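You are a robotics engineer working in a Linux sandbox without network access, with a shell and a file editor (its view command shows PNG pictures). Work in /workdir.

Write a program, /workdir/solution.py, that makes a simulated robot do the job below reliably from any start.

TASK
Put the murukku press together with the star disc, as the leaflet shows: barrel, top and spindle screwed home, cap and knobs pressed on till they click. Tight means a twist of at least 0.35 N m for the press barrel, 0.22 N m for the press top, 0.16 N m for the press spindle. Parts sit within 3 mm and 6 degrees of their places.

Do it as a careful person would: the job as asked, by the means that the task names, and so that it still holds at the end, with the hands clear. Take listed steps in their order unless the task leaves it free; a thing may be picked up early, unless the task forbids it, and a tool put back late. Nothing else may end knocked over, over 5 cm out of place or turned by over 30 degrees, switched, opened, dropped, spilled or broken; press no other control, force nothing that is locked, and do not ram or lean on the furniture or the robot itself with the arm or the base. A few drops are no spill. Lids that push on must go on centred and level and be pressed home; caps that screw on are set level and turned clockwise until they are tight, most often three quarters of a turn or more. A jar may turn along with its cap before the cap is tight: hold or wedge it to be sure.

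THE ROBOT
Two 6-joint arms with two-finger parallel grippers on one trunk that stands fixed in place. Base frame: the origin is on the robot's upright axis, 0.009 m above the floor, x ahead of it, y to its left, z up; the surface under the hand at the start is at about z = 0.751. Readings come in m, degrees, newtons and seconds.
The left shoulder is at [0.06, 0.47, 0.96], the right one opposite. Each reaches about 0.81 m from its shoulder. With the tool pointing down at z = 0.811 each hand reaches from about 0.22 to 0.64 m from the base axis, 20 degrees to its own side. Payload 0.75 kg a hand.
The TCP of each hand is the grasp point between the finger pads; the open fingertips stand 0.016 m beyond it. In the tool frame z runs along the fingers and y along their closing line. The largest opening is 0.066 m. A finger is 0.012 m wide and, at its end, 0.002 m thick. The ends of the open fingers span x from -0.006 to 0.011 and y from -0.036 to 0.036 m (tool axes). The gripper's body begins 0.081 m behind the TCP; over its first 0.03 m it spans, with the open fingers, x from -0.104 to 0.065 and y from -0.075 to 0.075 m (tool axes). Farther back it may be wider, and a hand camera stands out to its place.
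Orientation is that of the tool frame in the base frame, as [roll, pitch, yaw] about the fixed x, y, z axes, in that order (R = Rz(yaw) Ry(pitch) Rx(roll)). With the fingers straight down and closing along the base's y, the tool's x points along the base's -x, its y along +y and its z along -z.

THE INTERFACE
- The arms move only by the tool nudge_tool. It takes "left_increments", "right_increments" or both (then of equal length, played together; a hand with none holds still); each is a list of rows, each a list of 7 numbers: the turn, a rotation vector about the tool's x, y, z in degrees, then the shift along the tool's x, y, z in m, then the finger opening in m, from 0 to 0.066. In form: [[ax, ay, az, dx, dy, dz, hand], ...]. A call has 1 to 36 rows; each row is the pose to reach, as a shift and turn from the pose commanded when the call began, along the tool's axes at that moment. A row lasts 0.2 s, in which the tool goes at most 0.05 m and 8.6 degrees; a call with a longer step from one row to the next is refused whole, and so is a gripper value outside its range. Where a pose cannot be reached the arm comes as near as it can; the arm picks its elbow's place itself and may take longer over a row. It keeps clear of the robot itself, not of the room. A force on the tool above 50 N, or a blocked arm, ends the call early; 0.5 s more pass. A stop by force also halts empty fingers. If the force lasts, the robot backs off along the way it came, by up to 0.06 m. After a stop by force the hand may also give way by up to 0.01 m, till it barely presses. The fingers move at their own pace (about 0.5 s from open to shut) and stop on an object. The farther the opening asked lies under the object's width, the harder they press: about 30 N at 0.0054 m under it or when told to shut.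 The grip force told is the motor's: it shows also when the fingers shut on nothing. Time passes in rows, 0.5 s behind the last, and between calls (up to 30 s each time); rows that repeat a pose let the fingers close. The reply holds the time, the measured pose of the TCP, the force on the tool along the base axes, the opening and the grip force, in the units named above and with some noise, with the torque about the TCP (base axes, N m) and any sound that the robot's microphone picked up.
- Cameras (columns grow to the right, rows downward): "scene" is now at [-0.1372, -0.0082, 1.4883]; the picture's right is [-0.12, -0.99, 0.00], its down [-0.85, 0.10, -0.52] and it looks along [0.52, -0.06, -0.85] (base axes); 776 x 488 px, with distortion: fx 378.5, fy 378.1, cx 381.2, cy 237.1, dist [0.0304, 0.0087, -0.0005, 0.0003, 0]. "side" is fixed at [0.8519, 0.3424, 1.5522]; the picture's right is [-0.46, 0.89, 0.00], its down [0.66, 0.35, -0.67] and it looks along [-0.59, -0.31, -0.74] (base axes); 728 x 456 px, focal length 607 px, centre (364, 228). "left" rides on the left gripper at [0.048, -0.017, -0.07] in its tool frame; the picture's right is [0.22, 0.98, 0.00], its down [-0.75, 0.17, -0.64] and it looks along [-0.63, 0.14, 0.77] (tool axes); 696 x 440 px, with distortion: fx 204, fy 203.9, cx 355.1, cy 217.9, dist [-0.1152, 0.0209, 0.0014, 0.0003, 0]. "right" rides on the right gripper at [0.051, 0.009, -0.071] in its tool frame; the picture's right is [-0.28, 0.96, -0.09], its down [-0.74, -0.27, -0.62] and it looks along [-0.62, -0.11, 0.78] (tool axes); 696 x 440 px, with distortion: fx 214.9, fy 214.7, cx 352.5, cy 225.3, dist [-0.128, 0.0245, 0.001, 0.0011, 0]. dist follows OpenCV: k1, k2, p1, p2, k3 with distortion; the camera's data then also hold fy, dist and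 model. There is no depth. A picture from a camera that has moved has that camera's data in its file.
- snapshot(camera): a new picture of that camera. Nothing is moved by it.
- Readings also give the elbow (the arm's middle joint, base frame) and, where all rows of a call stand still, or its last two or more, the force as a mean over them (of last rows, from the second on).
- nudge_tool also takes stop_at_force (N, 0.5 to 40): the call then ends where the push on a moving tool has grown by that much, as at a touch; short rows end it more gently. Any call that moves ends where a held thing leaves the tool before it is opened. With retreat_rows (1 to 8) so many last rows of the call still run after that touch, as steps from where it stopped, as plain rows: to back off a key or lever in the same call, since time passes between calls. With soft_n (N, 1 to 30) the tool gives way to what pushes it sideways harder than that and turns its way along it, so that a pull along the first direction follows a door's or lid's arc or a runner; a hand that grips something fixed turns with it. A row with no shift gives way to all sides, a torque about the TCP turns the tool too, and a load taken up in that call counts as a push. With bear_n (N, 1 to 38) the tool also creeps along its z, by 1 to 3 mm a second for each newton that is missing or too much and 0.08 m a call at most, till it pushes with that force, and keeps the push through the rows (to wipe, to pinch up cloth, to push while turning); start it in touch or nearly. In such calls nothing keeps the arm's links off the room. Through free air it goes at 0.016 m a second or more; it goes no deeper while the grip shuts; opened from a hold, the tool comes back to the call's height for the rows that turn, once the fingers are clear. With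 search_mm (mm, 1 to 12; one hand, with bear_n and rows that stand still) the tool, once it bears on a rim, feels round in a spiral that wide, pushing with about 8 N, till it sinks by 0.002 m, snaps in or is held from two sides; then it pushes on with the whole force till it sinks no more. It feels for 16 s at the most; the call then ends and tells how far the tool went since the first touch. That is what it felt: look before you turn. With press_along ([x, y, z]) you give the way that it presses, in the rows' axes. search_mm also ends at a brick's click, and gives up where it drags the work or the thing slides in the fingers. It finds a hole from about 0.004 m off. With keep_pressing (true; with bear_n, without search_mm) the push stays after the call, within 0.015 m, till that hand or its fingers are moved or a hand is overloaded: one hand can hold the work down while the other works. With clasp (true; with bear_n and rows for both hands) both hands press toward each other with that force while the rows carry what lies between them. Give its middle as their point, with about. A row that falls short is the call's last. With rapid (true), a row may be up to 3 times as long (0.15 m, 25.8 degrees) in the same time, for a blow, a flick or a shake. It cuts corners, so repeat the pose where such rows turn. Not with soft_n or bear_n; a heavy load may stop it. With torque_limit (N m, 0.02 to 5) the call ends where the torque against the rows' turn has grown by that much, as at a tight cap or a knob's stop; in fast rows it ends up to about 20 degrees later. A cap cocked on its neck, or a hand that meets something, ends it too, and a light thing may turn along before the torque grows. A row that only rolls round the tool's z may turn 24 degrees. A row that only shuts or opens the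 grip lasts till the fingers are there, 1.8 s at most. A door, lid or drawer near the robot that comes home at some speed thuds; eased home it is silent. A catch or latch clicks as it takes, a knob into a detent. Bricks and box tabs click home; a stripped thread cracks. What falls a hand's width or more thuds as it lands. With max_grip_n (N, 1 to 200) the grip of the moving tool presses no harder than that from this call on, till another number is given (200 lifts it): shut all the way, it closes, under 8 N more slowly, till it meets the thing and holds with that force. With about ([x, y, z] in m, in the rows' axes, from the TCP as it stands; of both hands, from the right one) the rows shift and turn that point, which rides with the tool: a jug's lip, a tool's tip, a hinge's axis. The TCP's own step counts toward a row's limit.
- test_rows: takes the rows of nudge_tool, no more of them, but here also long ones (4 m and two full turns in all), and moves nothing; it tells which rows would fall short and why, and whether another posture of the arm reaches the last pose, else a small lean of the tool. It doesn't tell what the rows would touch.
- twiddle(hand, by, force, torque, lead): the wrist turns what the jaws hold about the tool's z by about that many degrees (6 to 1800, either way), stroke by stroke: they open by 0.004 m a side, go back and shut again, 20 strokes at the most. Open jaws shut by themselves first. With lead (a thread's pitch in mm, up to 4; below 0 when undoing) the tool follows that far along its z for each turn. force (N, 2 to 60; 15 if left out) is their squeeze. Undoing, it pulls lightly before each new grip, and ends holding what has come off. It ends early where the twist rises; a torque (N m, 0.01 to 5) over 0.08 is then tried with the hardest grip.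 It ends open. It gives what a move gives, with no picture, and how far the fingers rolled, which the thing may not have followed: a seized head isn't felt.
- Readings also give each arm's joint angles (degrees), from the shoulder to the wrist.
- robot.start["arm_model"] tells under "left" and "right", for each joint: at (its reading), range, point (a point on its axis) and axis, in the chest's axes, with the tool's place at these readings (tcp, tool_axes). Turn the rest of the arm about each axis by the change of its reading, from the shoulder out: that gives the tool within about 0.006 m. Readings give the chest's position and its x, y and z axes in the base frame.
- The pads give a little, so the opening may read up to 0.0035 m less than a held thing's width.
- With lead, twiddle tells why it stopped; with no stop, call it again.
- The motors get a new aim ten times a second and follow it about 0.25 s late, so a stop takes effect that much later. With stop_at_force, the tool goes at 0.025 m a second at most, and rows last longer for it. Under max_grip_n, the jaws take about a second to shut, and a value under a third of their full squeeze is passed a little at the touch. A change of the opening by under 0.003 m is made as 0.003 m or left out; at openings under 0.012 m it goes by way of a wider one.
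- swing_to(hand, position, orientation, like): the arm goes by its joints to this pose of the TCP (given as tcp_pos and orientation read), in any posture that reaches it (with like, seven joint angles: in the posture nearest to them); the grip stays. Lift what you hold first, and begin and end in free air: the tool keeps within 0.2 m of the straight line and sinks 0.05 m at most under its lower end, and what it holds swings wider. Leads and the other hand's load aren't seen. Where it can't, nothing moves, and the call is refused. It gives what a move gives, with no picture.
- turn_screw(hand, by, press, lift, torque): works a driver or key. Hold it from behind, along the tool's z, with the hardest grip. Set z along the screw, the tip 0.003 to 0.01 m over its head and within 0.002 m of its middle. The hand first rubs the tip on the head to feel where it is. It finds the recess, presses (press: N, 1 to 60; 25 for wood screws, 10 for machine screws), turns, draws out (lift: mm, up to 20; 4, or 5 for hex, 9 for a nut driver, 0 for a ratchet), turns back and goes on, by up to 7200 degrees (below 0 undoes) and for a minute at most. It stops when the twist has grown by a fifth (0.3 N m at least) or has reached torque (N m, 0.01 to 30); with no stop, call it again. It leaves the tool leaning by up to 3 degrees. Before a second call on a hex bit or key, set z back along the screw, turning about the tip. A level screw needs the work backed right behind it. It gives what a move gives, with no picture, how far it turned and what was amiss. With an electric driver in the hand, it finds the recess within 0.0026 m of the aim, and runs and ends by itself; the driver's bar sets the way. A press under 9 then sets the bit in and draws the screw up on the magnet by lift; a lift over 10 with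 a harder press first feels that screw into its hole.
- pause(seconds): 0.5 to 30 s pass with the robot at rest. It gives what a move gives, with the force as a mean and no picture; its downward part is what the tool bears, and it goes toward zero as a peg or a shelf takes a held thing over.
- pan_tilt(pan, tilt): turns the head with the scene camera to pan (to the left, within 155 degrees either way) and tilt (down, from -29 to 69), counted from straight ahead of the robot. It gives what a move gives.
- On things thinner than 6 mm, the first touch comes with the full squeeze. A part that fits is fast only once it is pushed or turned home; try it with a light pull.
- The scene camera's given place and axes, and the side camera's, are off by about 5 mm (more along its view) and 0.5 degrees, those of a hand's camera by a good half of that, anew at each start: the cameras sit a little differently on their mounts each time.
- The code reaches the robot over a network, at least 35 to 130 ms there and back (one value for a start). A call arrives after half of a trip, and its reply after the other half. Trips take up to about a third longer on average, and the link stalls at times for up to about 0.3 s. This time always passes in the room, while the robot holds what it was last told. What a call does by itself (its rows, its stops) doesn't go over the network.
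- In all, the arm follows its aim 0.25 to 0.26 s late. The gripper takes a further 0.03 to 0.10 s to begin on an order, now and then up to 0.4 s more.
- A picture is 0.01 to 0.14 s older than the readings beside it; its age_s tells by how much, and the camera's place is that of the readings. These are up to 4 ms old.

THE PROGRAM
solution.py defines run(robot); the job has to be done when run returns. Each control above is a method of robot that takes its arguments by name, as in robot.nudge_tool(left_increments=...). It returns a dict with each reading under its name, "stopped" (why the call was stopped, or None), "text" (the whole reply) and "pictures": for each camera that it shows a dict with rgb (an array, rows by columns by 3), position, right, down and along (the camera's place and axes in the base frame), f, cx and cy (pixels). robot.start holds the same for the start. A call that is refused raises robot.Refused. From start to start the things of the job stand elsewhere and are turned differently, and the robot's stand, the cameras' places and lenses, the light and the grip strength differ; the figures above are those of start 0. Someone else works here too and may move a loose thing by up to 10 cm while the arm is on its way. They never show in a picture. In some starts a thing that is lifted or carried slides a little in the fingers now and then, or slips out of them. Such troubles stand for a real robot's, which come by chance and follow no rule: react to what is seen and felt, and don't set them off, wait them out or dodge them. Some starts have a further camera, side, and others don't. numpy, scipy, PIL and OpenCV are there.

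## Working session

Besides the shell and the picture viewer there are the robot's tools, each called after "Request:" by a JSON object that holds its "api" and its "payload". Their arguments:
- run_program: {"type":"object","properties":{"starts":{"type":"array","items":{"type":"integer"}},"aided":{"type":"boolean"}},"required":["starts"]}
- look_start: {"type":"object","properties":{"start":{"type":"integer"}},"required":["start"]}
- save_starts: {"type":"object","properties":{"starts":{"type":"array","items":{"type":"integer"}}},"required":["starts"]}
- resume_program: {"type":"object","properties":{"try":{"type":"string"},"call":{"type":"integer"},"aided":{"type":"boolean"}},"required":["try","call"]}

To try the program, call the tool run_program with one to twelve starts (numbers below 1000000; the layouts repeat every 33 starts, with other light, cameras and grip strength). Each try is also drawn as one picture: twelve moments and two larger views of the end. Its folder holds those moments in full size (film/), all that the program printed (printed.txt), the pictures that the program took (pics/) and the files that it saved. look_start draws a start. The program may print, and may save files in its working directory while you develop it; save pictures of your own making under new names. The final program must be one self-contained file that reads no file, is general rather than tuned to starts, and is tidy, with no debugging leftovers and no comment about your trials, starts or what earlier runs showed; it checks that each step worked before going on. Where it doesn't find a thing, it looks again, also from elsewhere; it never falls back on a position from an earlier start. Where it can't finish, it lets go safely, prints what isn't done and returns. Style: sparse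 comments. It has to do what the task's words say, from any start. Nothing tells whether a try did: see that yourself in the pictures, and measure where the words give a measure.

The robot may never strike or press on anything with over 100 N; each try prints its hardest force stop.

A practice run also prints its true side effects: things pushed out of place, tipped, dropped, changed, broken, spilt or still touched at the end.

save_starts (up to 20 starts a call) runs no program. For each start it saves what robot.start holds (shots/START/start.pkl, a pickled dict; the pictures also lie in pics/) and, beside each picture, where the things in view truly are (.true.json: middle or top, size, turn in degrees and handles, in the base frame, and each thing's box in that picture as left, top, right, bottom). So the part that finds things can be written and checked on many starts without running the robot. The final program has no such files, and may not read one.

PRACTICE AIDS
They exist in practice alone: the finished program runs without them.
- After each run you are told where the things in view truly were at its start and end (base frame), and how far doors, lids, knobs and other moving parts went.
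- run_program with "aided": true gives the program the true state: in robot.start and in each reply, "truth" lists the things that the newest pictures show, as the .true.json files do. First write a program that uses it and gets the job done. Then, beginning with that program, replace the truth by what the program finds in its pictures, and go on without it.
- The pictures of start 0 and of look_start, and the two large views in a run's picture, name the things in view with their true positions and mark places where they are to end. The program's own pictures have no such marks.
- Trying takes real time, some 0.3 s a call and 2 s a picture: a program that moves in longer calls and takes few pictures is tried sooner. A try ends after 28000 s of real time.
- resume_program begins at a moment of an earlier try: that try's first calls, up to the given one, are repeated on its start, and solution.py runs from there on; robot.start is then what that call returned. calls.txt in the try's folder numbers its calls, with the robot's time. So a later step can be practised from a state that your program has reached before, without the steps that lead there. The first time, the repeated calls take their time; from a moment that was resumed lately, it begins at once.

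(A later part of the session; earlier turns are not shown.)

```bash
cd /workdir && cat src/20_view.py src/25_shapes.py src/26_parts.py
```

```text
# ---------------------------------------------------------------- pictures

def sample(image, pixels, mode=cv2.INTER_LINEAR):
    """The image at pixels (..., 2); zero outside it."""
    flat = np.asarray(pixels, np.float32).reshape(-1, 2)
    padded = np.zeros((len(flat) // 1024 + 1, 1024, 2), np.float32)
    padded.reshape(-1, 2)[:len(flat)] = flat
    out = cv2.remap(image, padded, None, mode)
    return out.reshape((-1,) + image.shape[2:])[:len(flat)].reshape(pixels.shape[:-1] + image.shape[2:])


class View:
    """A picture with its camera."""

    def __init__(self, picture, chain=None, q=None, opening=None):
        self.rgb = np.ascontiguousarray(picture['rgb'], np.uint8)
        self.focal = np.array([picture['f'], picture.get('fy', picture['f'])], float)
        self.centre = np.array([picture['cx'], picture['cy']], float) - 0.5
        self.dist = np.array(picture.get('dist', np.zeros(5)), float)
        axes = np.array([picture['right'], picture['down'], picture['along']], float).T
        self.read = self.pose = pose(picture['position'], Rotation.from_matrix(axes).as_matrix())
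        self.chain, self.q, self.opening = chain, q, opening
        self.free = np.ones(self.rgb.shape[:2], np.uint8)
        if chain:
            self.pose = chain.camera(q, self.read, chain.errors)
            self.mask_fingers()

    def mask_fingers(self):
        corners = FINGER.reshape(-1, 3) + self.opening / 2 * Y
        h, w = self.free.shape
        rays = self.rays(grid(np.arange(1.5, h, 4), np.arange(1.5, w, 4))[:, ::-1])
        for side in (1, -1):
            cone = ConvexHull(np.vstack([apply(self.chain.tool(self.q), corners * [1, side, 1]) - pos(self.pose), 0 * X]))
            outside = (rays @ cone.equations[abs(cone.equations[:, 3]) < 1e-9, :3].T).max(1)
            self.free &= cv2.resize(outside.reshape(-1, (w + 2) // 4), (w, h)) > 0.014

    def relative(self, frame):
        view = copy(self)
        view.pose = inverse(frame) @ self.pose
        return view

    def project(self, points):
        c = (points - pos(self.pose)) @ rot(self.pose)
        depth = np.maximum(c[..., 2], 1e-3)
        x, y = c[..., 0] / depth, c[..., 1] / depth
        k1, k2, p1, p2, k3 = self.dist
        r = x * x + y * y
        gain = 1 + r * (k1 + r * (k2 + r * k3))
        u = np.stack([x * gain + 2 * p1 * x * y + p2 * (r + 2 * x * x),
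                      y * gain + 2 * p2 * x * y + p1 * (r + 2 * y * y)], -1) * self.focal + self.centre
        return np.where(((depth < 0.004) | (r > 9))[..., None], -1e4, u)

    def rays(self, pixels):
        flat = ((np.asarray(pixels, float) - self.centre) / self.focal).reshape(-1, 1, 2)
        xy = cv2.undistortPointsIter(flat, np.eye(3), self.dist, None, None, (3, 30, 1e-6))[:, 0]
        return (unit(np.c_[xy, np.ones(len(xy))]) @ rot(self.pose).T).reshape(np.shape(pixels)[:-1] + (3,))

    def shows(self, points):
        return sample(self.free, self.project(points), cv2.INTER_NEAREST) > 0

    def scale_at(self, point):
        """Metres to a pixel."""
        return norm(point - pos(self.pose)) / self.focal[0]

    def normals(self, points, tangents):
        """The pixels of edge points, and the edges' normals there."""
        pixels = self.project(points)
        along = unit(self.project(points + 1e-4 * tangents) - pixels)
        return pixels, along[..., ::-1] * [1, -1]

    @cached_property
    def tone(self):
        return cv2.GaussianBlur(np.log(self.rgb.astype(np.float32) + 40), (0, 0), 0.5)

    @cached_property
    def grain(self):
        """Edge direction as a doubled angle, of length near 1 on a clear edge."""
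        gx, gy = (cv2.Sobel(self.tone, -1, *d) / 8 for d in ((1, 0), (0, 1)))
        xx, xy, yy = ((a * b).mean(2) for a, b in ((gx, gx), (gx, gy), (gy, gy)))
        level = 0.5 * (xx + yy) + 0.5 * cv2.dilate(xx + yy, np.ones((3, 3))) + 0.015 ** 2
        return np.dstack([xx - yy, 2 * xy]) / level[..., None]

    def edge_match(self, points, tangents):
        pixels, n = self.normals(points, tangents)
        grain = sample(self.grain, pixels)
        return grain[..., 0] * (n[..., 0] ** 2 - n[..., 1] ** 2) + grain[..., 1] * 2 * n[..., 0] * n[..., 1]

    def nearest_edges(self, pixels, normals, reach):
        """How far along each normal the likeliest edge lies, and how clear it is."""
        offsets = np.arange(-np.ceil(2 * reach + 2), np.ceil(2 * reach + 2) + 0.1, 0.5)
        line = pixels[:, None] + offsets[:, None] * normals[:, None]
        aside = normals[:, None, ::-1] * [1, -1]
        tone = sum(sample(self.tone, line + k * aside, cv2.INTER_CUBIC) for k in (-1, 0, 1)) / 3
        light = np.exp(tone)
        slope = np.sqrt(((light[:, 2:] - light[:, :-2]) ** 2).mean(2))
        before, here, after = slope[:, :-2], slope[:, 1:-1], slope[:, 2:]
        peak = (here >= before) & (here > after) & (sample(self.free, line[:, 2:-2], cv2.INTER_NEAREST) > 0)
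        where = offsets[2:-2] + 0.25 * (after - before) / np.maximum(2 * here - before - after, 1e-6) * peak
        contrast = here / light[:, 2:-2].mean(2)
        clear = peak * contrast ** 2 / (contrast ** 2 + 0.02 ** 2)
        best = np.arange(len(pixels)), np.argmax(clear * contrast ** 0.3 * np.exp(-0.5 * (where / reach) ** 2), 1)
        return where[best], clear[best]


def fit_edges(edges, x, spread, reaches):
    """Moves parameters x till a model's edges lie on the pictures'. Returns them and their covariance.

    edges(x) yields (view, place, tangents), where place(x) gives the edge points."""
    centre, spread = np.array(x, float), np.asarray(spread, float)
    x, cover = centre.copy(), np.diag(spread ** 2)
    for reach in reaches:
        rows, misses, weights = [np.zeros((0, len(x)))], [[]], [[]]
        for view, place, tangents in edges(x):
            if len(tangents):
                pixels, normals = view.normals(place(x), tangents)
                miss, weight = view.nearest_edges(pixels, normals, reach)
                moved = view.project(np.array([place(x + d) for d in np.diag(spread * 1e-3)]))
                rows.append(((moved - pixels) * normals).sum(2).T * 1e3)
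                misses.append(miss)
                weights.append(weight)
        rows, misses, weights = np.vstack(rows), np.concatenate(misses), np.concatenate(weights)
        step = np.zeros(len(x))
        for width in (1.0, 0.6, 0.4, 0.4):
            w = weights / (1 + ((misses - rows @ step) / max(reach * width, 0.6)) ** 2) ** 2
            inv = np.linalg.inv((rows.T * w) @ rows + np.eye(len(x)))
            step = inv @ ((rows.T * w) @ misses - (x - centre) / spread)
        x, cover = x + step * spread, inv * np.outer(spread, spread)
    return x, cover


# ---------------------------------------------------------------- shapes

class Lathe:
    """A profile (radius, height; mm, anticlockwise) turned about z, drawn out along x by stretch and set at x."""
    CELL, BORDER = 0.25 * MM, 30 * MM

    def __init__(self, profile, stretch=0, x=0):
        self.profile, self.stretch, self.x = np.array(profile, float) * MM, stretch * MM, x * MM

    @cached_property
    def field(self):
        size = ((self.profile.max(0) + [self.BORDER, 2 * self.BORDER]) / self.CELL).astype(int)
        solid = np.zeros(size[::-1], np.uint8)
        cv2.fillPoly(solid, [np.int32((self.profile + [0, self.BORDER]) / self.CELL * 16)], 1, shift=4)
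        outside, inside = ndimage.distance_transform_edt(1 - solid), ndimage.distance_transform_edt(solid)
        return np.float32((outside - inside + solid) * self.CELL)

    def distance(self, p):
        r = np.hypot(np.maximum(abs(p[..., 0] - self.x) - self.stretch, 0), p[..., 1])
        cell = np.stack([r, p[..., 2] + self.BORDER], -1) / self.CELL
        within = np.clip(cell, 0, np.array(self.field.shape[::-1]) - 1.01)
        return sample(self.field, within) + norm(cell - within) * self.CELL

    def edges(self, eye, spacing):
        """Points and tangents of the creases and outlines that face the eye, and the profile index of each."""
        eye = eye - self.x * X
        ahead = np.roll(self.profile, -1, 0) - self.profile
        normal = unit(ahead[:, ::-1] * [1, -1])
        earlier = np.roll(normal, 1, 0)
        radius = self.profile[:, 0]
        counts = np.ceil((2 * np.pi * radius + 4 * self.stretch) / spacing * (radius > 0)).astype(int)
        k = np.repeat(np.arange(len(radius)), counts)
        r, share = radius[k], np.concatenate([(np.arange(n) + 0.5) / n for n in counts if n])
        half, run = np.where(share < 0.5, 1, -1), share % 0.5 * (2 * np.pi * r + 4 * self.stretch)
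        angle = np.minimum(run / r, np.pi)
        out = half[:, None] * np.c_[np.sin(angle), -np.cos(angle), 0 * r]
        points = r[:, None] * out + np.c_[half * (self.stretch - run + angle * r), 0 * r, self.profile[k, 1]]
        sight = unit(eye - points)
        sight = np.c_[(sight * out).sum(1), sight[:, 2]]
        a, b = (sight * normal[k]).sum(1), (sight * earlier[k]).sum(1)
        convex = (earlier[:, 0] * normal[:, 1] > earlier[:, 1] * normal[:, 0])[k]
        sharp = ((normal * earlier).sum(1) < 0.65)[k]
        keep = (a * b < 0) & convex | (a > 0) & (b > 0) & sharp
        found = [(points[keep], np.cross(Z, out[keep]), k[keep].astype(float))]

        counts = np.round(norm(ahead) / spacing * (radius > 0)).astype(int)
        k = np.repeat(np.arange(len(radius)), counts)
        share = np.concatenate([(np.arange(n) + 0.5) / max(n, 1) for n in counts])
        r, z = (self.profile[k] + share[:, None] * ahead[k]).T
        with np.errstate(all='ignore'):
            swing = np.arccos((r + (z - eye[2]) * normal[k, 1] / normal[k, 0]) / norm(eye[:2]))
        keep = np.isfinite(swing) & (normal[k, 0] > 0)
        for side in (1, -1):
            angle = np.arctan2(eye[1], eye[0]) + side * swing[keep]
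            out = np.c_[np.cos(angle), np.sin(angle), 0 * angle]
            points = r[keep, None] * out + np.c_[np.sign(out[:, 0]) * self.stretch, 0 * angle, z[keep]]
            found.append((points, unit(ahead[k[keep], :1] * out + ahead[k[keep], 1:] * Z), (k + share)[keep]))
        points, tangents, index = (np.concatenate(column) for column in zip(*found))
        return points + self.x * X, tangents, index


class Slab:
    """A board, by its sides in mm."""

    def __init__(self, *sides):
        self.half = np.array(sides) * MM / 2
        self.profile, self.stretch = np.array([[norm(self.half[:2]), 2 * self.half[2]]]), 0

    def distance(self, p):
        beyond = abs(p - self.half * Z) - self.half
        return norm(np.maximum(beyond, 0)) + np.minimum(beyond.max(-1), 0)

    def edges(self, eye, spacing):
        corners = np.array([[1, 1, 2], [-1, 1, 2], [-1, -1, 2], [1, -1, 2]]) * self.half
        sides = np.roll(corners, -1, 0) - corners
        share = np.linspace(0.04, 0.96, int(2 * self.half[0] / spacing))[:, None, None]
        return (corners + share * sides).reshape(-1, 3), np.tile(unit(sides), (len(share), 1))


class Thing:
    """A part where it is believed to be."""

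    def __init__(self, kind, at, scale=1.0):
        self.kind, self.at, self.scale = kind, at, scale
        self.lathes = SHAPES[kind]

    def moved(self, at):
        return Thing(self.kind, at, self.scale)

    @property
    def height(self):
        return self.scale * max(lathe.profile[:, 1].max() for lathe in self.lathes)

    @property
    def radius(self):
        return self.scale * max(lathe.profile[:, 0].max() + lathe.stretch for lathe in self.lathes)

    @property
    def extent(self):
        return np.hypot(self.radius, self.height / 2)

    @property
    def middle(self):
        return apply(self.at, self.height / 2 * Z)

    def point(self, z, x=0):
        """A point of the part, given in mm of its drawing."""
        return apply(self.at, np.array([x, 0, z]) * MM * self.scale)

    def distance(self, points):
        local = (points - pos(self.at)) @ rot(self.at) / self.scale
        return self.scale * np.min([lathe.distance(local) for lathe in self.lathes], 0)

    def hides(self, points, eye):
        way = unit(eye - points)
        nearest = ((self.middle - points) * way).sum(1)
        test = (norm(points + nearest[:, None] * way - self.middle) < self.extent) & (nearest > -self.extent)
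        first = np.maximum(nearest[test] - self.extent, 0.8 * MM)[:, None]
        lengths = first + (nearest[test, None] + self.extent - first) * np.linspace(0, 1, 36) ** 1.4
        hidden = np.zeros(len(points), bool)
        hidden[test] = (self.distance(points[test, None] + lengths[..., None] * way[test, None]) < -0.25 * MM).any(1)
        return hidden

    def edges(self, view, pixels_apart=2.0, others=()):
        """The edge points and tangents that a view should show."""
        eye = pos(view.pose)
        local_eye = (eye - pos(self.at)) @ rot(self.at) / self.scale
        spacing = max(pixels_apart * view.scale_at(self.middle), self.extent / 30)
        found = [lathe.edges(local_eye, spacing) for lathe in self.lathes]
        points = apply(self.at, self.scale * np.vstack([f[0] for f in found]))
        tangents = np.vstack([f[1] for f in found]) @ rot(self.at).T
        for thing in (self, *others):
            seen = ~thing.hides(points, eye)
            points, tangents = points[seen], tangents[seen]
        return points, tangents

    def skin(self):
        """Points on the surface."""
        rings = [about(2, np.arange(10) * 36 * DEG)[:, None] @ np.insert(lathe.profile, 1, 0, 1)[..., None]
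                 for lathe in self.lathes]
        points = [ring.reshape(-1, 3) + (lathe.x + lathe.stretch * np.sign(ring.reshape(-1, 3))) * X
                  for ring, lathe in zip(rings, self.lathes)]
        return apply(self.at, self.scale * np.vstack(points))

    def match(self, view, others=()):
        """How well a view's edges bear the thing out (0 to 1), and on how many points."""
        points, tangents = self.edges(view, others=others)
        seen = view.shows(points)
        if seen.sum() < 6:
            return 0.0, 0
        return view.edge_match(points[seen], tangents[seen]).mean(), seen.sum()

    def fitted(self, views, shift, tilt, reaches=(3, 1.5, 1), others=(), growth=1e-6):
        """The thing moved onto its edges in the views; shift, tilt and growth tell how far it may be off."""
        middle = self.middle

        def placed(x):
            r = turn(x[3:6])
            return Thing(self.kind, pose(middle + x[:3] + (1 + x[6]) * r @ (pos(self.at) - middle), r @ rot(self.at)),
                         self.scale * (1 + x[6]))

        def edges(x):
            for view in views:
                points, tangents = placed(x).edges(view, others=others)
                local = (points - middle - x[:3]) @ turn(x[3:6]) / (1 + x[6])
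                yield view, lambda y, local=local: middle + y[:3] + (1 + y[6]) * local @ turn(y[3:6]).T, tangents

        return placed(fit_edges(edges, np.zeros(7), np.r_[shift * np.ones(3), tilt * np.ones(3), growth], reaches)[0])


SHAPES = {
    'stand': [Lathe([(0, 0), (70, 0), (74.8, 3), (74.8, 11), (71.5, 14.2), (0, 14.2)]),
              Lathe([(18.3, 59.3), (33.8, 59.3), (33.8, 76), (25.5, 76), (25.5, 64.6), (18.3, 64.6)])],
    'disc': [Lathe([(0, 0), (23.5, 0), (23.9, 2.5), (0, 2.5)])],
    'barrel': [Lathe([(22, 0), (24.5, 0), (24.5, 11.6), (27.8, 11.6), (27.8, 17), (25, 17), (25, 75), (22, 75)])],
    'piston': [Lathe([(0, 0), (20, 0), (21.2, 1), (21.2, 8.3), (7, 8.3), (7, 57.3), (10, 57.3), (10, 72.2), (0, 72.2)])],
    'top': [Lathe([(25.7, 0), (28.8, 0), (28.8, 14.5), (26.9, 16), (13, 16), (13, 31.3), (12.1, 32), (6.1, 32),
                   (6.1, 12.3), (25.7, 12.3)])],
    'spindle': [Lathe([(0, 0), (4, 0), (5.4, 1.5), (5.4, 49.2), (11, 49.2), (11, 61), (5.4, 61), (5.4, 72.7),
                       (3.2, 72.7), (3.2, 79.7), (2, 81), (0, 81)])],
    'handle': [Lathe([(5.4, 0), (10.9, 0), (10.9, 12), (5.4, 12)]),
               Lathe([(0, 0.6), (6.8, 0.6), (6.8, 8), (0, 8)], stretch=54),
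               Lathe([(0, 8), (3.4, 8), (3.4, 23), (2.6, 24), (0, 24)], x=53.1),
               Lathe([(0, 8), (3.4, 8), (3.4, 23), (2.6, 24), (0, 24)], x=-53.1)],
    'cap': [Lathe([(4, 0), (8.8, 0), (8.8, 9), (6.1, 11.8), (0, 11.8), (0, 9), (4, 9)])],
    'knob': [Lathe([(4.3, 0), (8.5, 0), (8.8, 6.3), (11, 15.5), (11.4, 21.2), (11, 26.2), (7.8, 30.8), (0, 30.8),
                    (0, 17), (4.3, 17)])],
    'holder': [Lathe([(6.7, 0), (14.8, 0), (14.8, 30), (6.7, 30)])],
    'board': [Slab(220, 180, 8)],
    'tray': [Slab(233, 189, 8)],
}
```

```bash
cd /workdir && cat src/30_calib.py
```

```text
# ---------------------------------------------------------------- self-calibration

CARD_WIDTH, CARD_HEIGHT, CARD_LEAN = 0.42, 0.297, 0.52


def card_pose(x, y, yaw, z):
    """The leaflet's frame: origin amid its lower edge, x to the right, y up the page."""
    return pose(np.stack(np.broadcast_arrays(x, y, z), -1), about(2, yaw - 90 * DEG) @ about(0, 90 * DEG - CARD_LEAN))


def card_rim(inset):
    u = np.linspace(-1, 1, 14) * (CARD_WIDTH / 2 - 0.01)
    v = np.linspace(0.01, CARD_HEIGHT - 0.01, 12)
    return np.vstack([grid(u, [inset, CARD_HEIGHT - inset], [0]),
                      grid([inset - CARD_WIDTH / 2, CARD_WIDTH / 2 - inset], v, [0])])


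def find_card(view):
    """The leaflet's pose, and by how much its margin is whiter than what lies round it."""
    white = view.rgb.min(2).astype(np.float32)
    face = grid(np.linspace(-0.19, 0.19, 7), np.linspace(0.02, 0.27, 5), [0])
    tries = grid(np.arange(0.36, 0.8, 0.012), np.arange(-0.4, 0.5, 0.012), np.arange(-24, 25, 3) * DEG)
    for step in (0.012, 0.005, 0.002):
        t = card_pose(*tries.T, ROUGH_TABLE)
        inner, outer, paper = (sample(white, view.project(apply(t, p)))
                               for p in (card_rim(max(step, 0.004)), card_rim(-max(step, 0.004)), face))
        contrast = np.clip(inner - outer, -30, 50).mean(1)
        best = np.argmax(contrast + 0.2 * paper.mean(1))
        tries = tries[best] + grid(*[np.arange(-4, 5)] * 3) * [0.4 * step, 0.4 * step, 2 * step]
    return t[best], contrast[best]


def plane_features(view, plane, size, pitch):
    """SIFT features of a view that is laid flat onto a plane: their places in it and their descriptors."""
    w, h = (int(s / pitch) for s in size)
    cells = grid(np.arange(h), np.arange(w), [0])[:, [1, 0, 2]] * pitch
    pixels = view.project(apply(plane, cells)).reshape(h, w, 2)
    flat = sample(cv2.cvtColor(view.rgb, cv2.COLOR_RGB2GRAY), pixels, cv2.INTER_CUBIC)
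    mask = cv2.erode(sample(view.free, pixels, cv2.INTER_NEAREST), np.ones((9, 9)))
    keys, codes = cv2.SIFT_create(900, contrastThreshold=0.02).detectAndCompute(flat, mask)
    small = [i for i, k in enumerate(keys) if k.size < 14]
    if len(small) < 8:
        return np.zeros((0, 2)), None
    return (np.array([keys[i].pt for i in small]) - 0.25) * pitch, codes[small]


def match_features(first, second, tolerance):
    (p, d), (q, e) = first, second
    if d is None or e is None:
        return np.zeros((0, 2), int)
    cost = (d * d).sum(1)[:, None] + (e * e).sum(1) - 2 * d @ e.T
    cost[(abs(p[:, :1] - q[:, 0]) > 0.07) | (abs(p[:, 1:] - q[:, 1]) > 0.07)] = 4e5
    best, mate = np.partition(cost, 1, axis=1), cost.argmin(1)
    mutual = cost.argmin(0)[mate] == np.arange(len(p))
    good = np.flatnonzero(mutual & (best[:, 0] < np.minimum(0.55 * best[:, 1], 6e4)))
    if len(good) >= 8:
        _, inliers = cv2.findHomography(p[good] / MM, q[mate[good]] / MM, cv2.RANSAC, tolerance / MM)
        good = good[inliers.ravel() > 0]
    return np.c_[good, mate[good]] if len(good) >= 8 else np.zeros((0, 2), int)


def plane_tracks(views, plane, size, pitch, tolerance):
    """Points near a plane that three or more views show: (view, point, ray in the camera) and the points."""
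    features = [plane_features(v, plane, size, pitch) for v in views]
    first = np.cumsum([0] + [len(f[0]) for f in features])
    pairs = np.vstack([match_features(features[i], features[j], tolerance) + first[[i, j]]
                       for i in range(len(views)) for j in range(i)])
    graph = sparse.coo_matrix((np.ones(len(pairs)), pairs.T), shape=(first[-1],) * 2)
    label = connected_components(graph, directed=False)[1]
    keep = np.bincount(label)[label] >= 3
    seen_by = np.repeat(np.arange(len(views)), np.diff(first))[keep]
    spots = apply(plane, np.pad(np.vstack([f[0] for f in features])[keep], ((0, 0), (0, 1))))
    _, one, point = np.unique(label[keep], return_index=True, return_inverse=True)
    cameras = np.array([v.pose for v in views])[seen_by]
    return seen_by, point, unit(np.einsum('nji,nj->ni', rot(cameras), spots - pos(cameras))), spots[one]


def blocks(values, first_column, width):
    """A sparse matrix with one block (rows, columns) a sighting, starting at the given columns."""
    n, rows, columns = values.shape
    index = np.broadcast_to(first_column[:, None, None] + np.arange(columns), values.shape)
    return sparse.csr_matrix((values.ravel(), index.ravel(), np.arange(n * rows + 1) * columns), (n * rows, width))


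def adjust(views, chains, seen_by, point, rays, points):
    """Bundle adjustment of both arms' errors and the head camera's. Returns the points and how often each fits."""
    n = len(Chain.SPREAD)
    spread = np.r_[Chain.SPREAD, Chain.SPREAD, [6 * MM] * 3, [0.5 * DEG] * 3,
                   np.tile([0.12 * MM] * 3 + [0.03 * DEG] * 3, len(views))]
    x, first_guess = np.zeros(len(spread)), points

    def place(view, errors):
        t = view.chain.camera(view.q, view.read, errors[:n]) if view.chain else nudged(view.read, errors[:6])
        return nudged(t, errors[-6:])

    owned = [np.r_[chains.index(v.chain) * n + np.arange(n) if v.chain else 2 * n + np.arange(6),
                   2 * n + 6 * (i + 1) + np.arange(6)] for i, v in enumerate(views)]
    for scale in np.maximum(0.05 * 0.6 ** np.arange(16), 0.0012):
        cameras = np.array([place(v, x[own]) for v, own in zip(views, owned)])
        moves = np.zeros((len(views), 6, len(x)))
        for v, own, t, move in zip(views, owned, cameras, moves):
            move[:, own] = np.array([step_between(t, place(v, x[own] + d)) for d in 1e-5 * np.eye(len(own))]).T / 1e-5
        moves = moves.reshape(-1, len(x))
        sight = points[point] - pos(cameras)[seen_by]
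        seen, expected = np.einsum('nij,nj->ni', rot(cameras)[seen_by], rays), unit(sight)
        miss = expected - seen
        weight = 1 / np.sqrt(1 + (norm(miss) / scale) ** 2)[:, None, None] / 0.0015
        across = (np.eye(3) - expected[:, :, None] * expected[:, None]) / norm(sight)[:, None, None]
        jc = blocks(np.concatenate([-across, skew(seen)], 2) * weight, 6 * seen_by, 6 * len(views))
        jp = blocks(across * weight, 3 * point, points.size)
        residual = (miss * weight[:, 0]).ravel()
        hp = (jp.T @ jp + 10 * sparse.identity(points.size)).tobsr((3, 3))
        hp.data = np.linalg.inv(hp.data)
        mixed = jc.T @ jp
        gp = -jp.T @ residual - 10 * (points - first_guess).ravel()
        reduced = moves.T @ (jc.T @ jc - mixed @ hp @ mixed.T).toarray() @ moves + np.diag(spread ** -2)
        dx = np.linalg.solve(reduced, moves.T @ (-jc.T @ residual - mixed @ (hp @ gp)) - x / spread ** 2)
        x = x + dx
        points = points + (hp @ (gp - mixed.T @ (moves @ dx))).reshape(-1, 3)
    for i, chain in enumerate(chains):
        chain.errors = x[i * n:(i + 1) * n]
    for v, own in zip(views, owned):
        v.pose = place(v, x[own])
    return points, norm(miss) < 0.003


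def calibrate(views, chains, card):
    """Finds the arms' errors from the print on the leaflet and the marks on the table."""
    on_card = plane_tracks(views, card @ pose([-0.24, -0.02, 0]), (0.48, 0.34), 1.0 * MM, 1.5 * MM)
    on_table = plane_tracks(views, pose([pos(card)[0] - 0.28, -0.62, ROUGH_TABLE + 0.005]), (0.54, 1.2), 1.3 * MM, 3 * MM)
    count = len(on_card[3])
    on_table[1][:] += count
    seen_by, point, rays, points = (np.concatenate(both) for both in zip(on_card, on_table))
    points, fits = adjust(views, chains, seen_by, point, rays, points)
    sure = np.bincount(point[fits], minlength=len(points)) >= 4
    return points[:count][sure[:count]], points[count:][sure[count:]], np.bincount(seen_by[fits], minlength=len(views))
```

```bash
cd /workdir && cat src/40_arm.py src/45_bench.py
```

```text
# ---------------------------------------------------------------- moving

class Arm(Chain):
    """Drives one arm in joint space, allowing for the joints' friction and softness."""
    SAG = np.array([0, 3.47, 1.78, 9.4, 5.0, 0]) * DEG
    FRICTION = np.array([[0.145, 0.415, 0.39, 0.06, 0.157, 0.13], [0, 1.81, 0, 3.3, 2.0, 0]]) * DEG
    STIFFNESS = np.array([43, 200, 227, 10.4, 37, 10.4])

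    def __init__(self, bot, name):
        super().__init__(bot.robot.start, name)
        self.bot = bot
        self.q = self.joints(bot.reply)
        self.aim, self.bias, self.going = self.q.copy(), np.zeros(6), np.zeros(6)
        self.asked = WIDE
        self.plans = []

    @property
    def at(self):
        return self.tool(self.q)

    @property
    def opening(self):
        return self.bot.reply[self.name + '_opening']

    @property
    def other(self):
        return self.bot.arms[self.side > 0]

    def balls(self, q, opening, load=None):
        """The centres and radii of balls that make up the hand, its load and the forearm, in each posture."""
        balls = hand_balls(opening)
        if load:
            balls = np.vstack([balls, np.pad(load.skin(), ((0, 0), (0, 1)))])
        elbow, wrist, _ = self.links(q)
        forearm = wrist[:, None] + np.linspace(0, 1, 7)[:, None] * (elbow - wrist)[:, None]
        return np.concatenate([apply(self.tool(q), balls[:, :3]), forearm], 1), np.r_[balls[:, 3], [0.05] * 7]

    def send(self, aims, **options):
        """Plays joint aims as rows, with more rows between those that lie too far apart."""
        rows, last = [], self.aim
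        for aim in aims:
            step = step_between(self.nominal(last), self.nominal(aim))
            count = int(max(norm(step[:3]) / 0.046, norm(step[3:]) / (8 * DEG))) + 1
            rows += list(np.linspace(last, aim, count + 1)[1:])
            last = aim
        for first in range(0, len(rows), 36):
            part = np.array(rows[first:first + 36])
            steps = inverse(self.nominal(self.aim)) @ self.nominal(part)
            table = np.c_[turn_of(rot(steps)) / DEG, pos(steps), np.full(len(part), self.asked)]
            self.aim = part[-1]
            reply = self.bot.call('nudge_tool', **{self.name + '_increments': table.tolist()}, **options)
            if reply['stopped']:
                self.aim = self.q.copy()
                return reply['stopped']
        return None

    def bending(self, q, wrench):
        """How far the aims have to lie beyond the joints for the tool to exert this force and torque."""
        return self.jacobian(q).T @ wrench / self.STIFFNESS

    def aims_for(self, path):
        """The aims lead the joints by the sag under the arm's weight and by the friction."""
        elbow, wrist, tool = self.links(path[:, None] + np.vstack([np.zeros(6), 1e-5 * np.eye(6)]))
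        height = (0.29 * elbow + 0.467 * wrist + 0.243 * pos(tool))[..., 2]
        aims = []
        for q, last, load in zip(path, [self.q, *path], (height[:, 1:] - height[:, :1]) / 1e-5):
            self.going = np.clip(self.going + (q - last) / (0.02 * DEG), -1, 1)
            aims.append(q + self.bias + self.SAG * load + self.going * (self.FRICTION[0] + self.FRICTION[1] * abs(load)))
        return aims

    def follow(self, path, rest=2, **options):
        aims = self.aims_for(np.array(path))
        return self.send(aims + rest * aims[-1:], **options)

    def swing(self, goal):
        """Goes straight in joint space."""
        self.bias = np.zeros(6)
        aim = self.aims_for(goal[None])[0]
        t = self.nominal(aim)
        try:
            reply = self.bot.call('swing_to', hand=self.name, position=pos(t).tolist(),
                                  orientation=Rotation.from_matrix(rot(t)).as_euler('xyz', degrees=True).tolist(),
                                  like=np.insert(aim * self.signs / DEG, 2, 0).tolist())
        except self.bot.robot.Refused:
            return self.follow(np.linspace(self.q, goal, int(abs(goal - self.q).max() / (4 * DEG)) + 2)[1:])
        self.aim = self.q.copy() if reply['stopped'] else aim
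        return reply['stopped']

    def line_to(self, target, pace=0.01):
        start = self.at
        step = step_between(start, target)
        count = int(max(norm(step[:3]) / pace, norm(step[3:]) / (6 * DEG))) + 1
        return self.solve(np.array([nudged(start, step * k / count) for k in range(1, count + 1)]), self.q[4])

    def move(self, target, pace=0.01):
        return self.follow(self.line_to(target, pace))

    def settle(self, target, point=None, across=0.3 * MM, up=0.8 * MM, tries=10):
        """Brings a point of the tool (given at the target) home, by the joints that can do it most finely."""
        lever = 0 * X if point is None else point - pos(target)
        weigh = np.block([[np.eye(3), -skew(lever)], [np.zeros((3, 3)), np.eye(3)]])
        weigh /= np.array([across, across, up, 0.7 * DEG, 0.7 * DEG, 1.0 * DEG])[:, None]
        choices = grid(*[[0, 1]] * 6)[1:]
        for _ in range(tries):
            miss = weigh @ step_between(self.at, target)
            if max(norm(miss[:2]), abs(miss[2]), norm(miss[3:])) < 1:
                return True
            effect = weigh @ self.jacobian(self.q)
            moves = np.linalg.pinv(effect * choices[:, None]) @ miss
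            scatter = choices * (0.025 * DEG + 0.1 * abs(np.sign(moves) - self.going) * self.FRICTION[0])
            left = norm(moves @ effect.T - miss) ** 2 + norm(scatter * norm(effect.T)) ** 2
            goal = self.q + moves[np.argmin(left)]
            self.follow([goal], 1)
        return False

    def grip(self, opening, force=200):
        self.asked = float(np.clip(opening, 0, WIDE))
        self.send([self.aim] * 2, max_grip_n=force)
        return self.opening

    def look(self):
        picture = self.bot.call('snapshot', camera=self.name)['pictures'][self.name]
        return View(picture, self, self.q, self.opening)


class Bot:
    def __init__(self, robot):
        self.robot, self.reply = robot, robot.start
        self.arms = [Arm(self, 'left'), Arm(self, 'right')]

    def call(self, control, **arguments):
        reply = getattr(self.robot, control)(**arguments)
        if 'left_joint angles' in reply:
            self.reply = reply
            for arm in self.arms:
                arm.q = arm.joints(reply)
        return reply

    def look(self):
        return View(self.call('snapshot', camera='scene')['pictures']['scene'])


# ---------------------------------------------------------------- room to move

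PAD = np.array([3, 0, 16]) * MM
# Where each part is gripped: height and width there, and how far the fingertips reach past that point (mm).
HOLDS = {'disc': (1.2, 47.5, 3.5), 'barrel': (48, 50, 9), 'piston': (65, 20, 6), 'top': (28, 26, 4),
         'spindle': (55, 22, 5), 'handle': (7.5, 21.8, 4), 'cap': (7, 17.6, 3), 'knob': (20, 22.8, 6)}


class Bench:
    """The table and what stands on it."""

    def __init__(self):
        self.level, self.scale, self.card, self.things = ROUGH_TABLE, 1.0, None, []

    def distance(self, points, skip=()):
        on_card = (points - pos(self.card)) @ rot(self.card)
        card = np.max([abs(on_card[..., 0]) - CARD_WIDTH / 2, on_card[..., 2],
                       points[..., 2] - self.level - CARD_HEIGHT * np.cos(CARD_LEAN)], 0)
        trunk = np.maximum(points[..., 0] - 0.19, points[..., 2] - 0.845)
        least = np.min([points[..., 2] - self.level, card - 2 * MM, trunk], 0)
        for thing in self.things:
            if thing not in skip:
                near = ((points - thing.middle) ** 2).sum(-1) < (thing.extent + 0.05) ** 2
                least[near] = np.minimum(least[near], thing.distance(points[near]))
        return least

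    def gaps(self, arm, q, opening, load=None, skip=()):
        """The distances of the hand's, the forearm's and a load's points from everything else."""
        points, radii = arm.balls(q, opening, load)
        least = self.distance(points, skip)
        others, sizes = arm.other.balls(np.vstack([arm.other.q, *arm.other.plans]), WIDE)
        for size in (0, 0.017, 0.03, 0.05):
            tree = cKDTree(others[:, abs(sizes - size) < 0.004].reshape(-1, 3))
            least = np.minimum(least, tree.query(points, distance_upper_bound=0.13)[0] - size - 0.008)
        return least - radii

    def cost(self, arm, tools, opening, rises=(0,), skip=()):
        """How awkward it is to come straight down to each tool pose; infinite where that can't be done."""
        wrist, total = arm.solve(tools)[:, 4], np.zeros(len(tools))
        for rise in rises:
            slack = arm.slack(arm.solve(shifted(tools, rise * Z), wrist))
            total = np.maximum(total, np.where(slack < 0, np.inf, 1.5 * np.exp(-abs(slack) / (8 * DEG))))
        for rise in rises:
            left = np.isfinite(total)
            gaps = self.gaps(arm, arm.solve(shifted(tools[left], rise * Z), wrist[left]), opening, skip=skip)
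            total[left] += np.where(gaps.min(1) < 0.5 * MM, np.inf, 0.1 * np.exp(-abs(gaps) / (4 * MM)).sum(1))
        return total

    def route(self, arm, goal, load=None):
        """Joint waypoints to the goal that keep clear of everything."""
        def raised(q, rise):
            for back in np.linspace(0, 0.2, 11):
                t = arm.tool(q)
                via = arm.solve(shifted(t, rise * Z - back * unit((pos(t) - arm.shoulder) * [1, 1, 0])), q[4])
                if via[2] > arm.crook + 16 * DEG:
                    return via if arm.slack(via) > 0 and abs(via - q).max() < 1.5 else np.r_[via[:3], q[3:]]
            return q

        ends = self.gaps(arm, np.array([arm.q, goal]), arm.opening, load).min(1)
        options = []
        for first, last in sorted(grid(*[[0, 0.06, 0.13, 0.22, 0.3]] * 2).tolist(), key=sum):
            way = [arm.q] + [raised(q, rise) for q, rise in ((arm.q, first), (goal, last)) if rise] + [goal]
            path = np.vstack([np.linspace(a, b, int(abs(b - a).max() / (3 * DEG)) + 6) for a, b in zip(way, way[1:])])
            tips = pos(arm.tool(path))
            wanted = np.min([ends[0] + 0.2 * norm(tips - tips[0]), ends[1] + 0.2 * norm(tips - tips[-1])], 0) - MM
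            spare = (self.gaps(arm, path, arm.opening, load).min(1) - np.minimum(wanted, 0.022)).min()
            if spare > 0:
                return way[1:]
            options.append((spare, way[1:]))
        spare, way = max(options, key=lambda option: option[0])
        if spare < -0.012:
            raise Trouble('there is no free way for the arm')
        return way


def grasps(thing, leans, spins):
    """Tool poses (leans, spins) in a part's frame. The lean is between the fingers and the part's axis."""
    height, _, bite = HOLDS[thing.kind]
    r = about(2, spins) @ about(1, -np.asarray(leans, float))[:, None] @ DOWN
    return pose(height * MM * thing.scale * Z - r @ (PAD - bite * MM * Z), r)


def width_of(thing):
    return HOLDS[thing.kind][1] * MM * thing.scale
```

```bash
cd /workdir && cat dev/rec.py dev/aid.py lib.py
```

```text
import pickle as _pk, os as _os, traceback as _tb, time as _time
np.set_printoptions(precision=2, suppress=True, linewidth=220)
class Rec:
    def __init__(s, robot):
        s._r = robot; s.Refused = robot.Refused; s.start = dict(robot.start); s.n = 0; s.f = open('log.pkl', 'wb'); s.truth = {}
        s._log('start', {}, s.start)
    def _log(s, name, kw, rep):
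        r = dict(rep); r['pictures'] = {c: {k: v for k, v in p.items() if k != 'rgb'} for c, p in (rep.get('pictures') or {}).items()}
        if rep.get('truth'): s.truth = rep['truth']
        _pk.dump((s.n, name, kw, r), s.f); s.f.flush()
    def __getattr__(s, name):
        def f(**kw):
            s.n += 1; rep = getattr(s._r, name)(**kw); s._log(name, kw, rep); return rep
        return f
_out = open('out.txt', 'w')
def _fmt(x): return "%.3g" % x if isinstance(x, (float, np.floating)) else "(" + " ".join(map(_fmt, x)) + ")" if isinstance(x, (tuple, list)) else str(x)
def say(*a): print(*map(_fmt, a), file=_out, flush=True)
SC = {0: 1.005, 1: 1.052, 2: .98}
def aided(robot):
    robot = Rec(robot); bot = Bot(robot)
    if _os.path.exists('/workdir/tmp/resume.pkl') and robot.start['clock'] > 1:
        S = _pk.load(open('/workdir/tmp/resume.pkl', 'rb')); st = S['st']
    else:
        T = {t['name']: t for t in robot.truth}; st = {.413: 0, .407: 1, .43: 2}[T['press stand']['centre'][0]]
        S = _pk.load(open('/workdir/tmp/init%d.pkl' % st, 'rb'))
    cal = _pk.load(open('/workdir/tmp/cal.pkl', 'rb'))[st]
    bench = Bench(); bench.level, bench.scale, bench.card = S['level'], SC[st], S['card']; bench.st = st
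    bench.things = [Thing(*t) for t in S['things']]
    for a in bot.arms:
        a.errors = cal[a.name]; a.tcp = np.array([-.3, .6, 0]) * MM; a.park = a.solve(pose([.3, .5 * a.side, 1.08], DOWN))
        if a.name in S: a.aim, a.asked = S[a.name]
        else: a.swing(a.park)
    return robot, bot, bench
def mark(bot, bench, name):
    S = dict(st=bench.st, level=bench.level, card=bench.card, things=[(t.kind, t.at, t.scale) for t in bench.things], **{a.name: (a.aim, a.asked) for a in bot.arms})
    bot.call('pause', seconds=.5); _pk.dump(S, open(name + '.pkl', 'wb')); say('MARK', name, bot.robot.n)
def true(bot, name):
    for t in bot.robot.truth:
        if name in t['name'] and 'board' not in t['name'] and t['name'][:3] not in ('rib', 'pin'): say('   true', t['name'], t['centre'], 'yaw', t['yaw'], 'tilt', t['tilt'])
def extra(bot):
    r = bot.reply; ex = [l for l in r['text'].split('\n') if l.split(':')[0] not in r or 'sound' in l or 'hear' in l]
    if ex: say('   !!', bot.robot.n, ex)
def first(bench, kind): return next(t for t in bench.things if t.kind == kind)
def go(bench, arm, t, load=None, wrist=None):
    for q in bench.route(arm, arm.solve(t, wrist), load): arm.swing(q)
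def force(arm): return np.r_[arm.bot.reply[arm.name + '_wrist_force'], arm.bot.reply[arm.name + '_wrist_torque']]
def choose(bot, bench, thing, goal, ideal=15, arms=None):
    leans = np.arange(-100, 101, 10) * DEG; spins = np.arange(0, 360, 180 if thing.kind == 'handle' else 15) * DEG; G = grasps(thing, leans, spins); o = min(width_of(thing) + .014, WIDE); best = (np.inf,)
    for a in arms or bot.arms:
        c1 = bench.cost(a, (thing.at @ G).reshape(-1, 4, 4), o, (0, .02, .045)).reshape(G.shape[:2])
        c2 = bench.cost(a, (goal @ G).reshape(-1, 4, 4), o, (0, .03), [thing]).reshape(G.shape[:2])
        c = c1.min(1) + c2.min(1) + abs(leans / DEG - ideal) / 40; i = c.argmin()
        if c[i] < best[0]: best = (c[i], a, G[i, c1[i].argmin()], G[i, c2[i].argmin()], leans[i] / DEG)
    say(thing.kind, 'cost', best[0], best[1].name, 'lean', best[4]); return best[1:4]
def pick(bench, arm, thing, g):
    arm.grip(width_of(thing) + .024); t = thing.at @ g
    go(bench, arm, shifted(t, .045 * Z), wrist=arm.solve(t)[4]); arm.bot.call('pause', seconds=.5); v = arm.look()
    arm.move(shifted(t, .02 * Z)); pass
    new = thing.fitted([v, arm.look()], 1.5 * MM, 1 * DEG); say(' refit', (new.middle - thing.middle) / MM, new.match(v)); thing.at = new.at; t = thing.at @ g
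    arm.grip(width_of(thing) + .014); arm.move(shifted(t, .004 * Z)); arm.move(t, .003); ok = arm.settle(t, across=MM, up=MM, tries=4); say(' at', ok, step_between(t, arm.at)[:3] / MM)
    held = thing.moved(inverse(arm.at) @ thing.at); arm.grip(0); say(' grip', arm.opening, width_of(thing), arm.bot.reply[arm.name + '_gripper_force']); bench.things.remove(thing)
    held.at[1, 3] -= held.point(HOLDS[thing.kind][0])[1]
    arm.move(shifted(t, .045 * Z)); return inhand(arm, held)
def inhand(arm, held):
    v = arm.look().relative(arm.at); new = held.fitted([v], np.array([2, .7, 2]) * MM, np.array([2, 8, 2]) * DEG, (6, 4, 2, 1, 1))
    say(' inhand', arm.bot.robot.n, (new.middle - held.middle) / MM, step_between(held.at, new.at)[3:] / DEG, held.match(v), new.match(v)); return new
def aimed(arm, held, goal, near):
    """tool pose near `near` that puts the held thing on goal's axis"""
    a = axis_of(near @ held.at); c = np.cross(a, axis_of(goal)); r = turn(unit(c) * np.arctan2(norm(c), a @ axis_of(goal))) @ rot(near)
    return pose(pos(goal) - r @ pos(held.at), r)
def put(bench, arm, held, under, entry, g, sink, x=0):
    """entry: height on `under` (mm) at which the held part's foot meets it"""
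    bot = arm.bot; goal = pose(under.point(entry, x))
    near = goal @ g; go(bench, arm, shifted(near, .05 * Z), held, arm.solve(near)[4]); views = []
    for up in (.05, .025, .012):
        w = shifted(aimed(arm, held, goal, near), up * Z); arm.move(w); views.append(arm.look()); say(' miss', step_between(w, arm.at) / U)
    held = inhand(arm, held); new = under.fitted(views, 1.5 * MM, .1 * DEG); say(' under', bot.robot.n, (new.middle - under.middle) / MM, new.match(views[0])); under.at = new.at
    goal = pose(under.point(entry, x)); t = aimed(arm, held, goal, near)
    for d in np.arange(-2, sink + 1, 3):
        s = arm.move(shifted(t, -d * MM * Z), 1.5 * MM); e = (pos(arm.at @ held.at) - pos(goal)) / MM; say(' sink', d, s, e, force(arm)); extra(bot); tr(bot, held.kind, 'stand')
        if e[2] + d > 6: break
    arm.look()
    return held
def leave(bench, arm, held):
    th = held.moved(arm.at @ held.at); arm.grip(arm.opening + .012); extra(arm.bot); arm.move(shifted(arm.at, .04 * Z)); arm.bot.call('pause', seconds=.5); arm.look(); say(' left', arm.bot.robot.n); true(arm.bot, held.kind); true(arm.bot, 'stand'); bench.things.append(th); return th
def stroke(arm, centre, angle, drop=0, step=6, **kw):
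    t0 = arm.at; n = int(abs(angle) / step) + 1
    T = np.array([pose(centre - drop * k / n * Z, about(2, -angle * DEG * k / n)) @ pose(-centre) @ t0 for k in range(1, n + 1)]); Q = arm.solve(T, arm.q[4])
    s = arm.follow(Q, **kw); extra(arm.bot); a = inverse(t0) @ pose(centre)
    say(' stroke', arm.bot.robot.n, 'slack %.0f' % (arm.slack(Q).min() / DEG), step_between(T[-1] @ a, arm.at @ a) / np.r_[[MM] * 3, [DEG] * 3], 'z %.1f' % (pos(arm.at)[2] / MM), force(arm), s); return s
def arc(bench, arm, thing, lean):
    spins = np.arange(0, 360, 5) * DEG; T = pose(pos(thing.at)) @ grasps(thing, [lean * DEG], spins)[0]; c = bench.cost(arm, T, min(width_of(thing) + .012, WIDE)); ok = np.isfinite(c) & (arm.solve(T)[:, 4] > 0)
    s = wrap(spins[ok]) / DEG; say('arc', lean, s.min(), s.max(), len(s)); return s.min(), s.max()
def at_spin(thing, lean, spin): return pose(pos(thing.at)) @ grasps(thing, [lean * DEG], np.atleast_1d(spin) * DEG)[0]
def tr(bot, *names): say('    ', *[(t['name'].split()[-1], *[round(c * 1000) for c in t['centre']], 'yaw', t['yaw'], 'tilt', t['tilt']) for n in names for t in bot.robot.truth if t['name'].endswith(n)])
U = np.r_[[MM] * 3, [DEG] * 3]
def hold_down(bench, hel, stand, F=25):
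    bot = hel.bot; hel.grip(0); h = np.arctan2(*(pos(stand.at) - hel.shoulder)[1::-1]); t1 = _time.time()
    spot, head, lean, roll = (grid(np.arange(-90, 91, 30), [-30, 0, 30], [10, 20, 30, 40], np.arange(-150, 151, 30)) * DEG).T
    r = about(2, h + head) @ about(1, -lean) @ DOWN @ about(2, roll); p = stand.point(14.2) - .064 * stand.scale * about(2, h + spot)[..., 0]
    T = pose(p - r @ PAD + .005 * Z, r); c = bench.cost(hel, T, 0, (0, .02)) + lean * 2 + abs(head); i = c.argmin(); say('helper', c[i], np.isfinite(c).sum(), np.array([spot[i], head[i], lean[i], roll[i]]) / DEG, _time.time() - t1); T = T[i]
    go(bench, hel, shifted(T, .02 * Z)); hel.move(T); hel.settle(T, across=MM, up=2 * MM, tries=2); hel.look(); f0 = force(hel); a0, q0, t0 = hel.aim, hel.q, hel.at; say('q', q0 / DEG)
    a0 = a0 + hel.solve(shifted(t0, -.003 * Z), q0[4]) - q0
    for f in range(0, 50, 5):
        hel.send([a0 + hel.bending(q0, np.r_[0, 0, -f, 0, 0, 0])] * 4); d = step_between(t0, hel.at) / U; say('helper', f, d, force(hel) - f0)
        if force(hel)[2] - f0[2] > F: break

def screw(bench, arm, th, lean, pitch, n, grip=10):
    bot = arm.bot; lo, hi = arc(bench, arm, th, lean); lo += 10; hi -= 10; o = min(width_of(th) + .012, WIDE); arm.grip(o)
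    t = at_spin(th, lean, hi)[0]; go(bench, arm, shifted(t, .03 * Z)); arm.move(t)
    for k in range(n):
        t = at_spin(th, lean, hi)[0]; say(step_between(t, arm.at) / U); arm.grip(0, grip); say(k, 'grip', arm.opening, bot.reply['clock'], int(_time.time()) % 10000); t0 = arm.at
        sp = np.linspace(hi, lo, int((hi - lo) / 7) + 2)[1:]; T = shifted(at_spin(th, lean, sp), -pitch * (hi - sp)[:, None] / 360 * Z); s = arm.follow(arm.solve(T, 1), 1, torque_limit=.08); extra(bot)
        say(' stroke', step_between(T[-1], arm.at) / U, force(arm), s); tr(bot, th.kind, 'stand')
        th.at = shifted(th.at, -pitch * (hi - lo) / 360 * Z)
        if s: return
        arm.grip(o); arm.follow(arm.solve(at_spin(th, lean, np.linspace(lo, hi, 23)), 1), 1)
def tighten(arm, th, n):
    bot = arm.bot; arm.grip(0); a0, q0, t0 = arm.aim, arm.q, arm.at
    for k in range(1, n + 1):
        T = pose(pos(th.at), about(2, -2 * k * DEG)) @ pose(-pos(th.at)) @ t0
        arm.send([arm.aims_for(arm.solve(T, 1)[None])[0] + arm.bending(q0, np.r_[0, 0, 0, 0, 0, -min(.1 * k, .4)])] * 4)
        extra(bot); say(k, step_between(t0, arm.at) / U, force(arm)); tr(bot, th.kind, 'stand')
    arm.grip(arm.opening + .012); w = shifted(arm.at, .04 * Z); arm.move(w); say('up', step_between(w, arm.at) / U)
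def push(arm, kind, levels):
    a0, q0, t0, f0 = arm.aim, arm.q, arm.at, force(arm)
    for f in levels:
        s = arm.send([a0 + arm.bending(q0, np.r_[0, 0, -f, 0, 0, 0])] * 3); extra(arm.bot); say(' push', f, s, step_between(t0, arm.at) / U, force(arm)); tr(arm.bot, kind, 'stand')
        if s: return
    arm.send([a0] * 2)
import glob as _g, pickle, time, sys, os
for _f in sorted(_g.glob('/workdir/src/[0-9]*.py')): exec(compile(open(_f).read(), _f, 'exec'))
np.set_printoptions(precision=2,suppress=True,linewidth=200)
from tmp.tab import load as truth_of
def readlog(dir):
    L=[]; f=open(dir+'/log.pkl','rb')
    while True:
        try: L.append(pickle.load(f))
        except EOFError: break
    files={c:sorted(_g.glob(f'{dir}/pics/*_{c}.png'),key=lambda x:int(os.path.basename(x).split('_')[0])) for c in('left','right','scene','side')}
    for l in L:
        for c,p in l[3]['pictures'].items(): p['file']=files[c].pop(0) if files[c] else None
    return L
def logviews(L,ch):
    V=[]
    for n,name,kw,r in L:
        if 'left_joint angles' in r: last=r
        for c,p in r['pictures'].items():
            if name=='start': continue
            k=ch.get(c); v=View(dict(p,rgb=cv2.imread(p['file'])[...,::-1]),k,k and k.joints(last),k and last[c+'_opening']); v.n=n; v.truth=r.get('truth'); v.file=p['file']; V.append(v)
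    return V
def mont(ims,c,f='/workdir/tmp/a.png'):
    H=max(i.shape[0] for i in ims);W=max(i.shape[1] for i in ims);n=-(-len(ims)//c); o=np.zeros((n*H,c*W,3),np.uint8)
    for k,i in enumerate(ims): o[k//c*H:k//c*H+i.shape[0],k%c*W:k%c*W+i.shape[1]]=i
    cv2.imwrite(f,o[...,::-1])
```

```bash
cd /workdir && cat tmp/tab.py; ls tmp | head -100; cat dev/e1.py; ls runs; free -m; nproc
```

```text
import json,sys,glob,os
def load(s):
    d={}
    for f in glob.glob(f'/workdir/shots/{s}/pics/000_*.true.json'):
        for t in json.load(open(f))['things']:
            d[(t['name'],tuple(t['centre']))]=t
    return [d[k] for k in sorted(d)]
if __name__=='__main__':
  for s in map(int,sys.argv[1:]):
    o=f'{s:2d}'
    for t in load(s):
        n=t['name'].split()[-1]
        if n in('board','leaflet') or t['name'] in('pinhole disc','ribbon disc'): continue
        o+=f" {n[:4]}({t['centre'][0]:.2f},{t['centre'][1]:.2f}"+(f" t{t['tilt']}" if t['tilt'] else '')+(f" s{t['size'][0]}" if n=='stand' else '')+")"
    print(o.replace('0.','.'))
D.npy
a.png
b.png
cal.pkl
f1.py
f2.py
fit.py
fr.py
g1.npz
g1.py
g2.py
g3.py
g4.py
g5.py
g6.py
g7.py
g8.py
init0.pkl
init1.pkl
init2.pkl
lag.pkl
ld6.py
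m0.png
m1.png
m2.png
m3.png
mkinit.py
resume.pkl
shape.py
shape2.py
t1.py
t2.py
t3.py
t4.py
t5.py
t6.py
t6b.py
t7.py
t8.py
tab.py
things.pkl
def run(robot):
    robot = Rec(robot); bot = Bot(robot); T = {}
    for t in robot.truth: T[t['name'] + ('2' if t['name'] in T else '')] = t
    st = {.413: 0, .407: 1, .43: 2}[T['press stand']['centre'][0]]
    cal = _pk.load(open('/workdir/tmp/cal.pkl', 'rb'))[st]
    zt = T['press stand']['foot_top_z'][0]
    for a in bot.arms:
        a.errors = cal[a.name]; a.park = a.solve(pose([.3, .5 * a.side, 1.08], DOWN)); a.swing(a.park)
    for a in bot.arms:
        a.swing(a.solve(pose([.6, .5 * a.side, 1.25], about(1, -65 * DEG) @ DOWN)))
        for o in (.066, .05, .035, .02, .01, 0):
            a.grip(o); bot.call('pause', seconds=.5); a.look(); say(o, a.opening, bot.reply[a.name + '_gripper_force'])
        a.grip(.066); a.swing(a.park)
    for a, names in zip(bot.arms, (['press piston', 'press barrel', 'star disc', 'press top', 'press stand'], ['press stand', 'press spindle', 'cross handle', 'wooden knob', 'wooden knob2', 'spindle cap'])):
        for name in names:
            c = np.array(T[name]['centre']); c[2] = T[name]['foot_top_z'][1]; head = np.arctan2(*(c - a.shoulder)[1::-1])
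            for tilt, az, back, up in ((-12, 0, 0, .032), (10, 70, 0, .032), (10, -70, 0, .032), (35, -30, .02, .03), (58, 15, .055, .02)):
                r = about(2, head * .6 + az * DEG); p = c + up * Z - back * r[:, 0]; p[2] = max(p[2], zt + (.07 if tilt > 40 else .05))
                t = pose(p, r @ about(1, -tilt * DEG) @ DOWN); q = a.solve(t)
                hand = apply(t, np.vstack([grid([-.006, .011], [-.036, .036], [.016]), grid([-.02, .02], [-.06, -.035, .035, .06], [-.02, -.04]), grid(np.linspace(-.104, .065, 9), np.linspace(-.075, .075, 9), [-.08, -.11])]))
                hit = any(((norm(hand[:, :2] - o['centre'][:2]) < max(o['size']) / 2 + .012) & (hand[:, 2] < o['foot_top_z'][1] + .008)).any() for n, o in T.items() if 'size' in o and 'board' not in n and 'leaf' not in n)
                if a.slack(q) < -8 * DEG or hit: continue
                hi = a.solve(shifted(t, .07 * Z - .02 * r[:, 0]))
                a.swing(hi); a.swing(q); bot.call('pause', seconds=.5); a.look(); say(robot.n, name, tilt, step_between(t, a.at)[:3] / MM, bot.reply['stopped']); a.swing(hi)
        a.swing(a.park)
002_start0
003_start0
003_start1
004_start0
005_start0
005_start1
005_start2
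006_start0
006_start1
006_start2
007_start0
008_start0
009_start0
010_start0
010_start2
011_start2
012_start2
013_start2
014_start2
015_start2
016_start2
017_start2
018_start2
019_start0
019_start1
019_start2
019_start3
020_start0
020_start1
020_start3
021_start2
022_start2
023_start2
024_start2
               total        used        free      shared  buff/cache   available
Mem:            3984         274        3798          13          69        3709
Swap:              0           0           0
2
```

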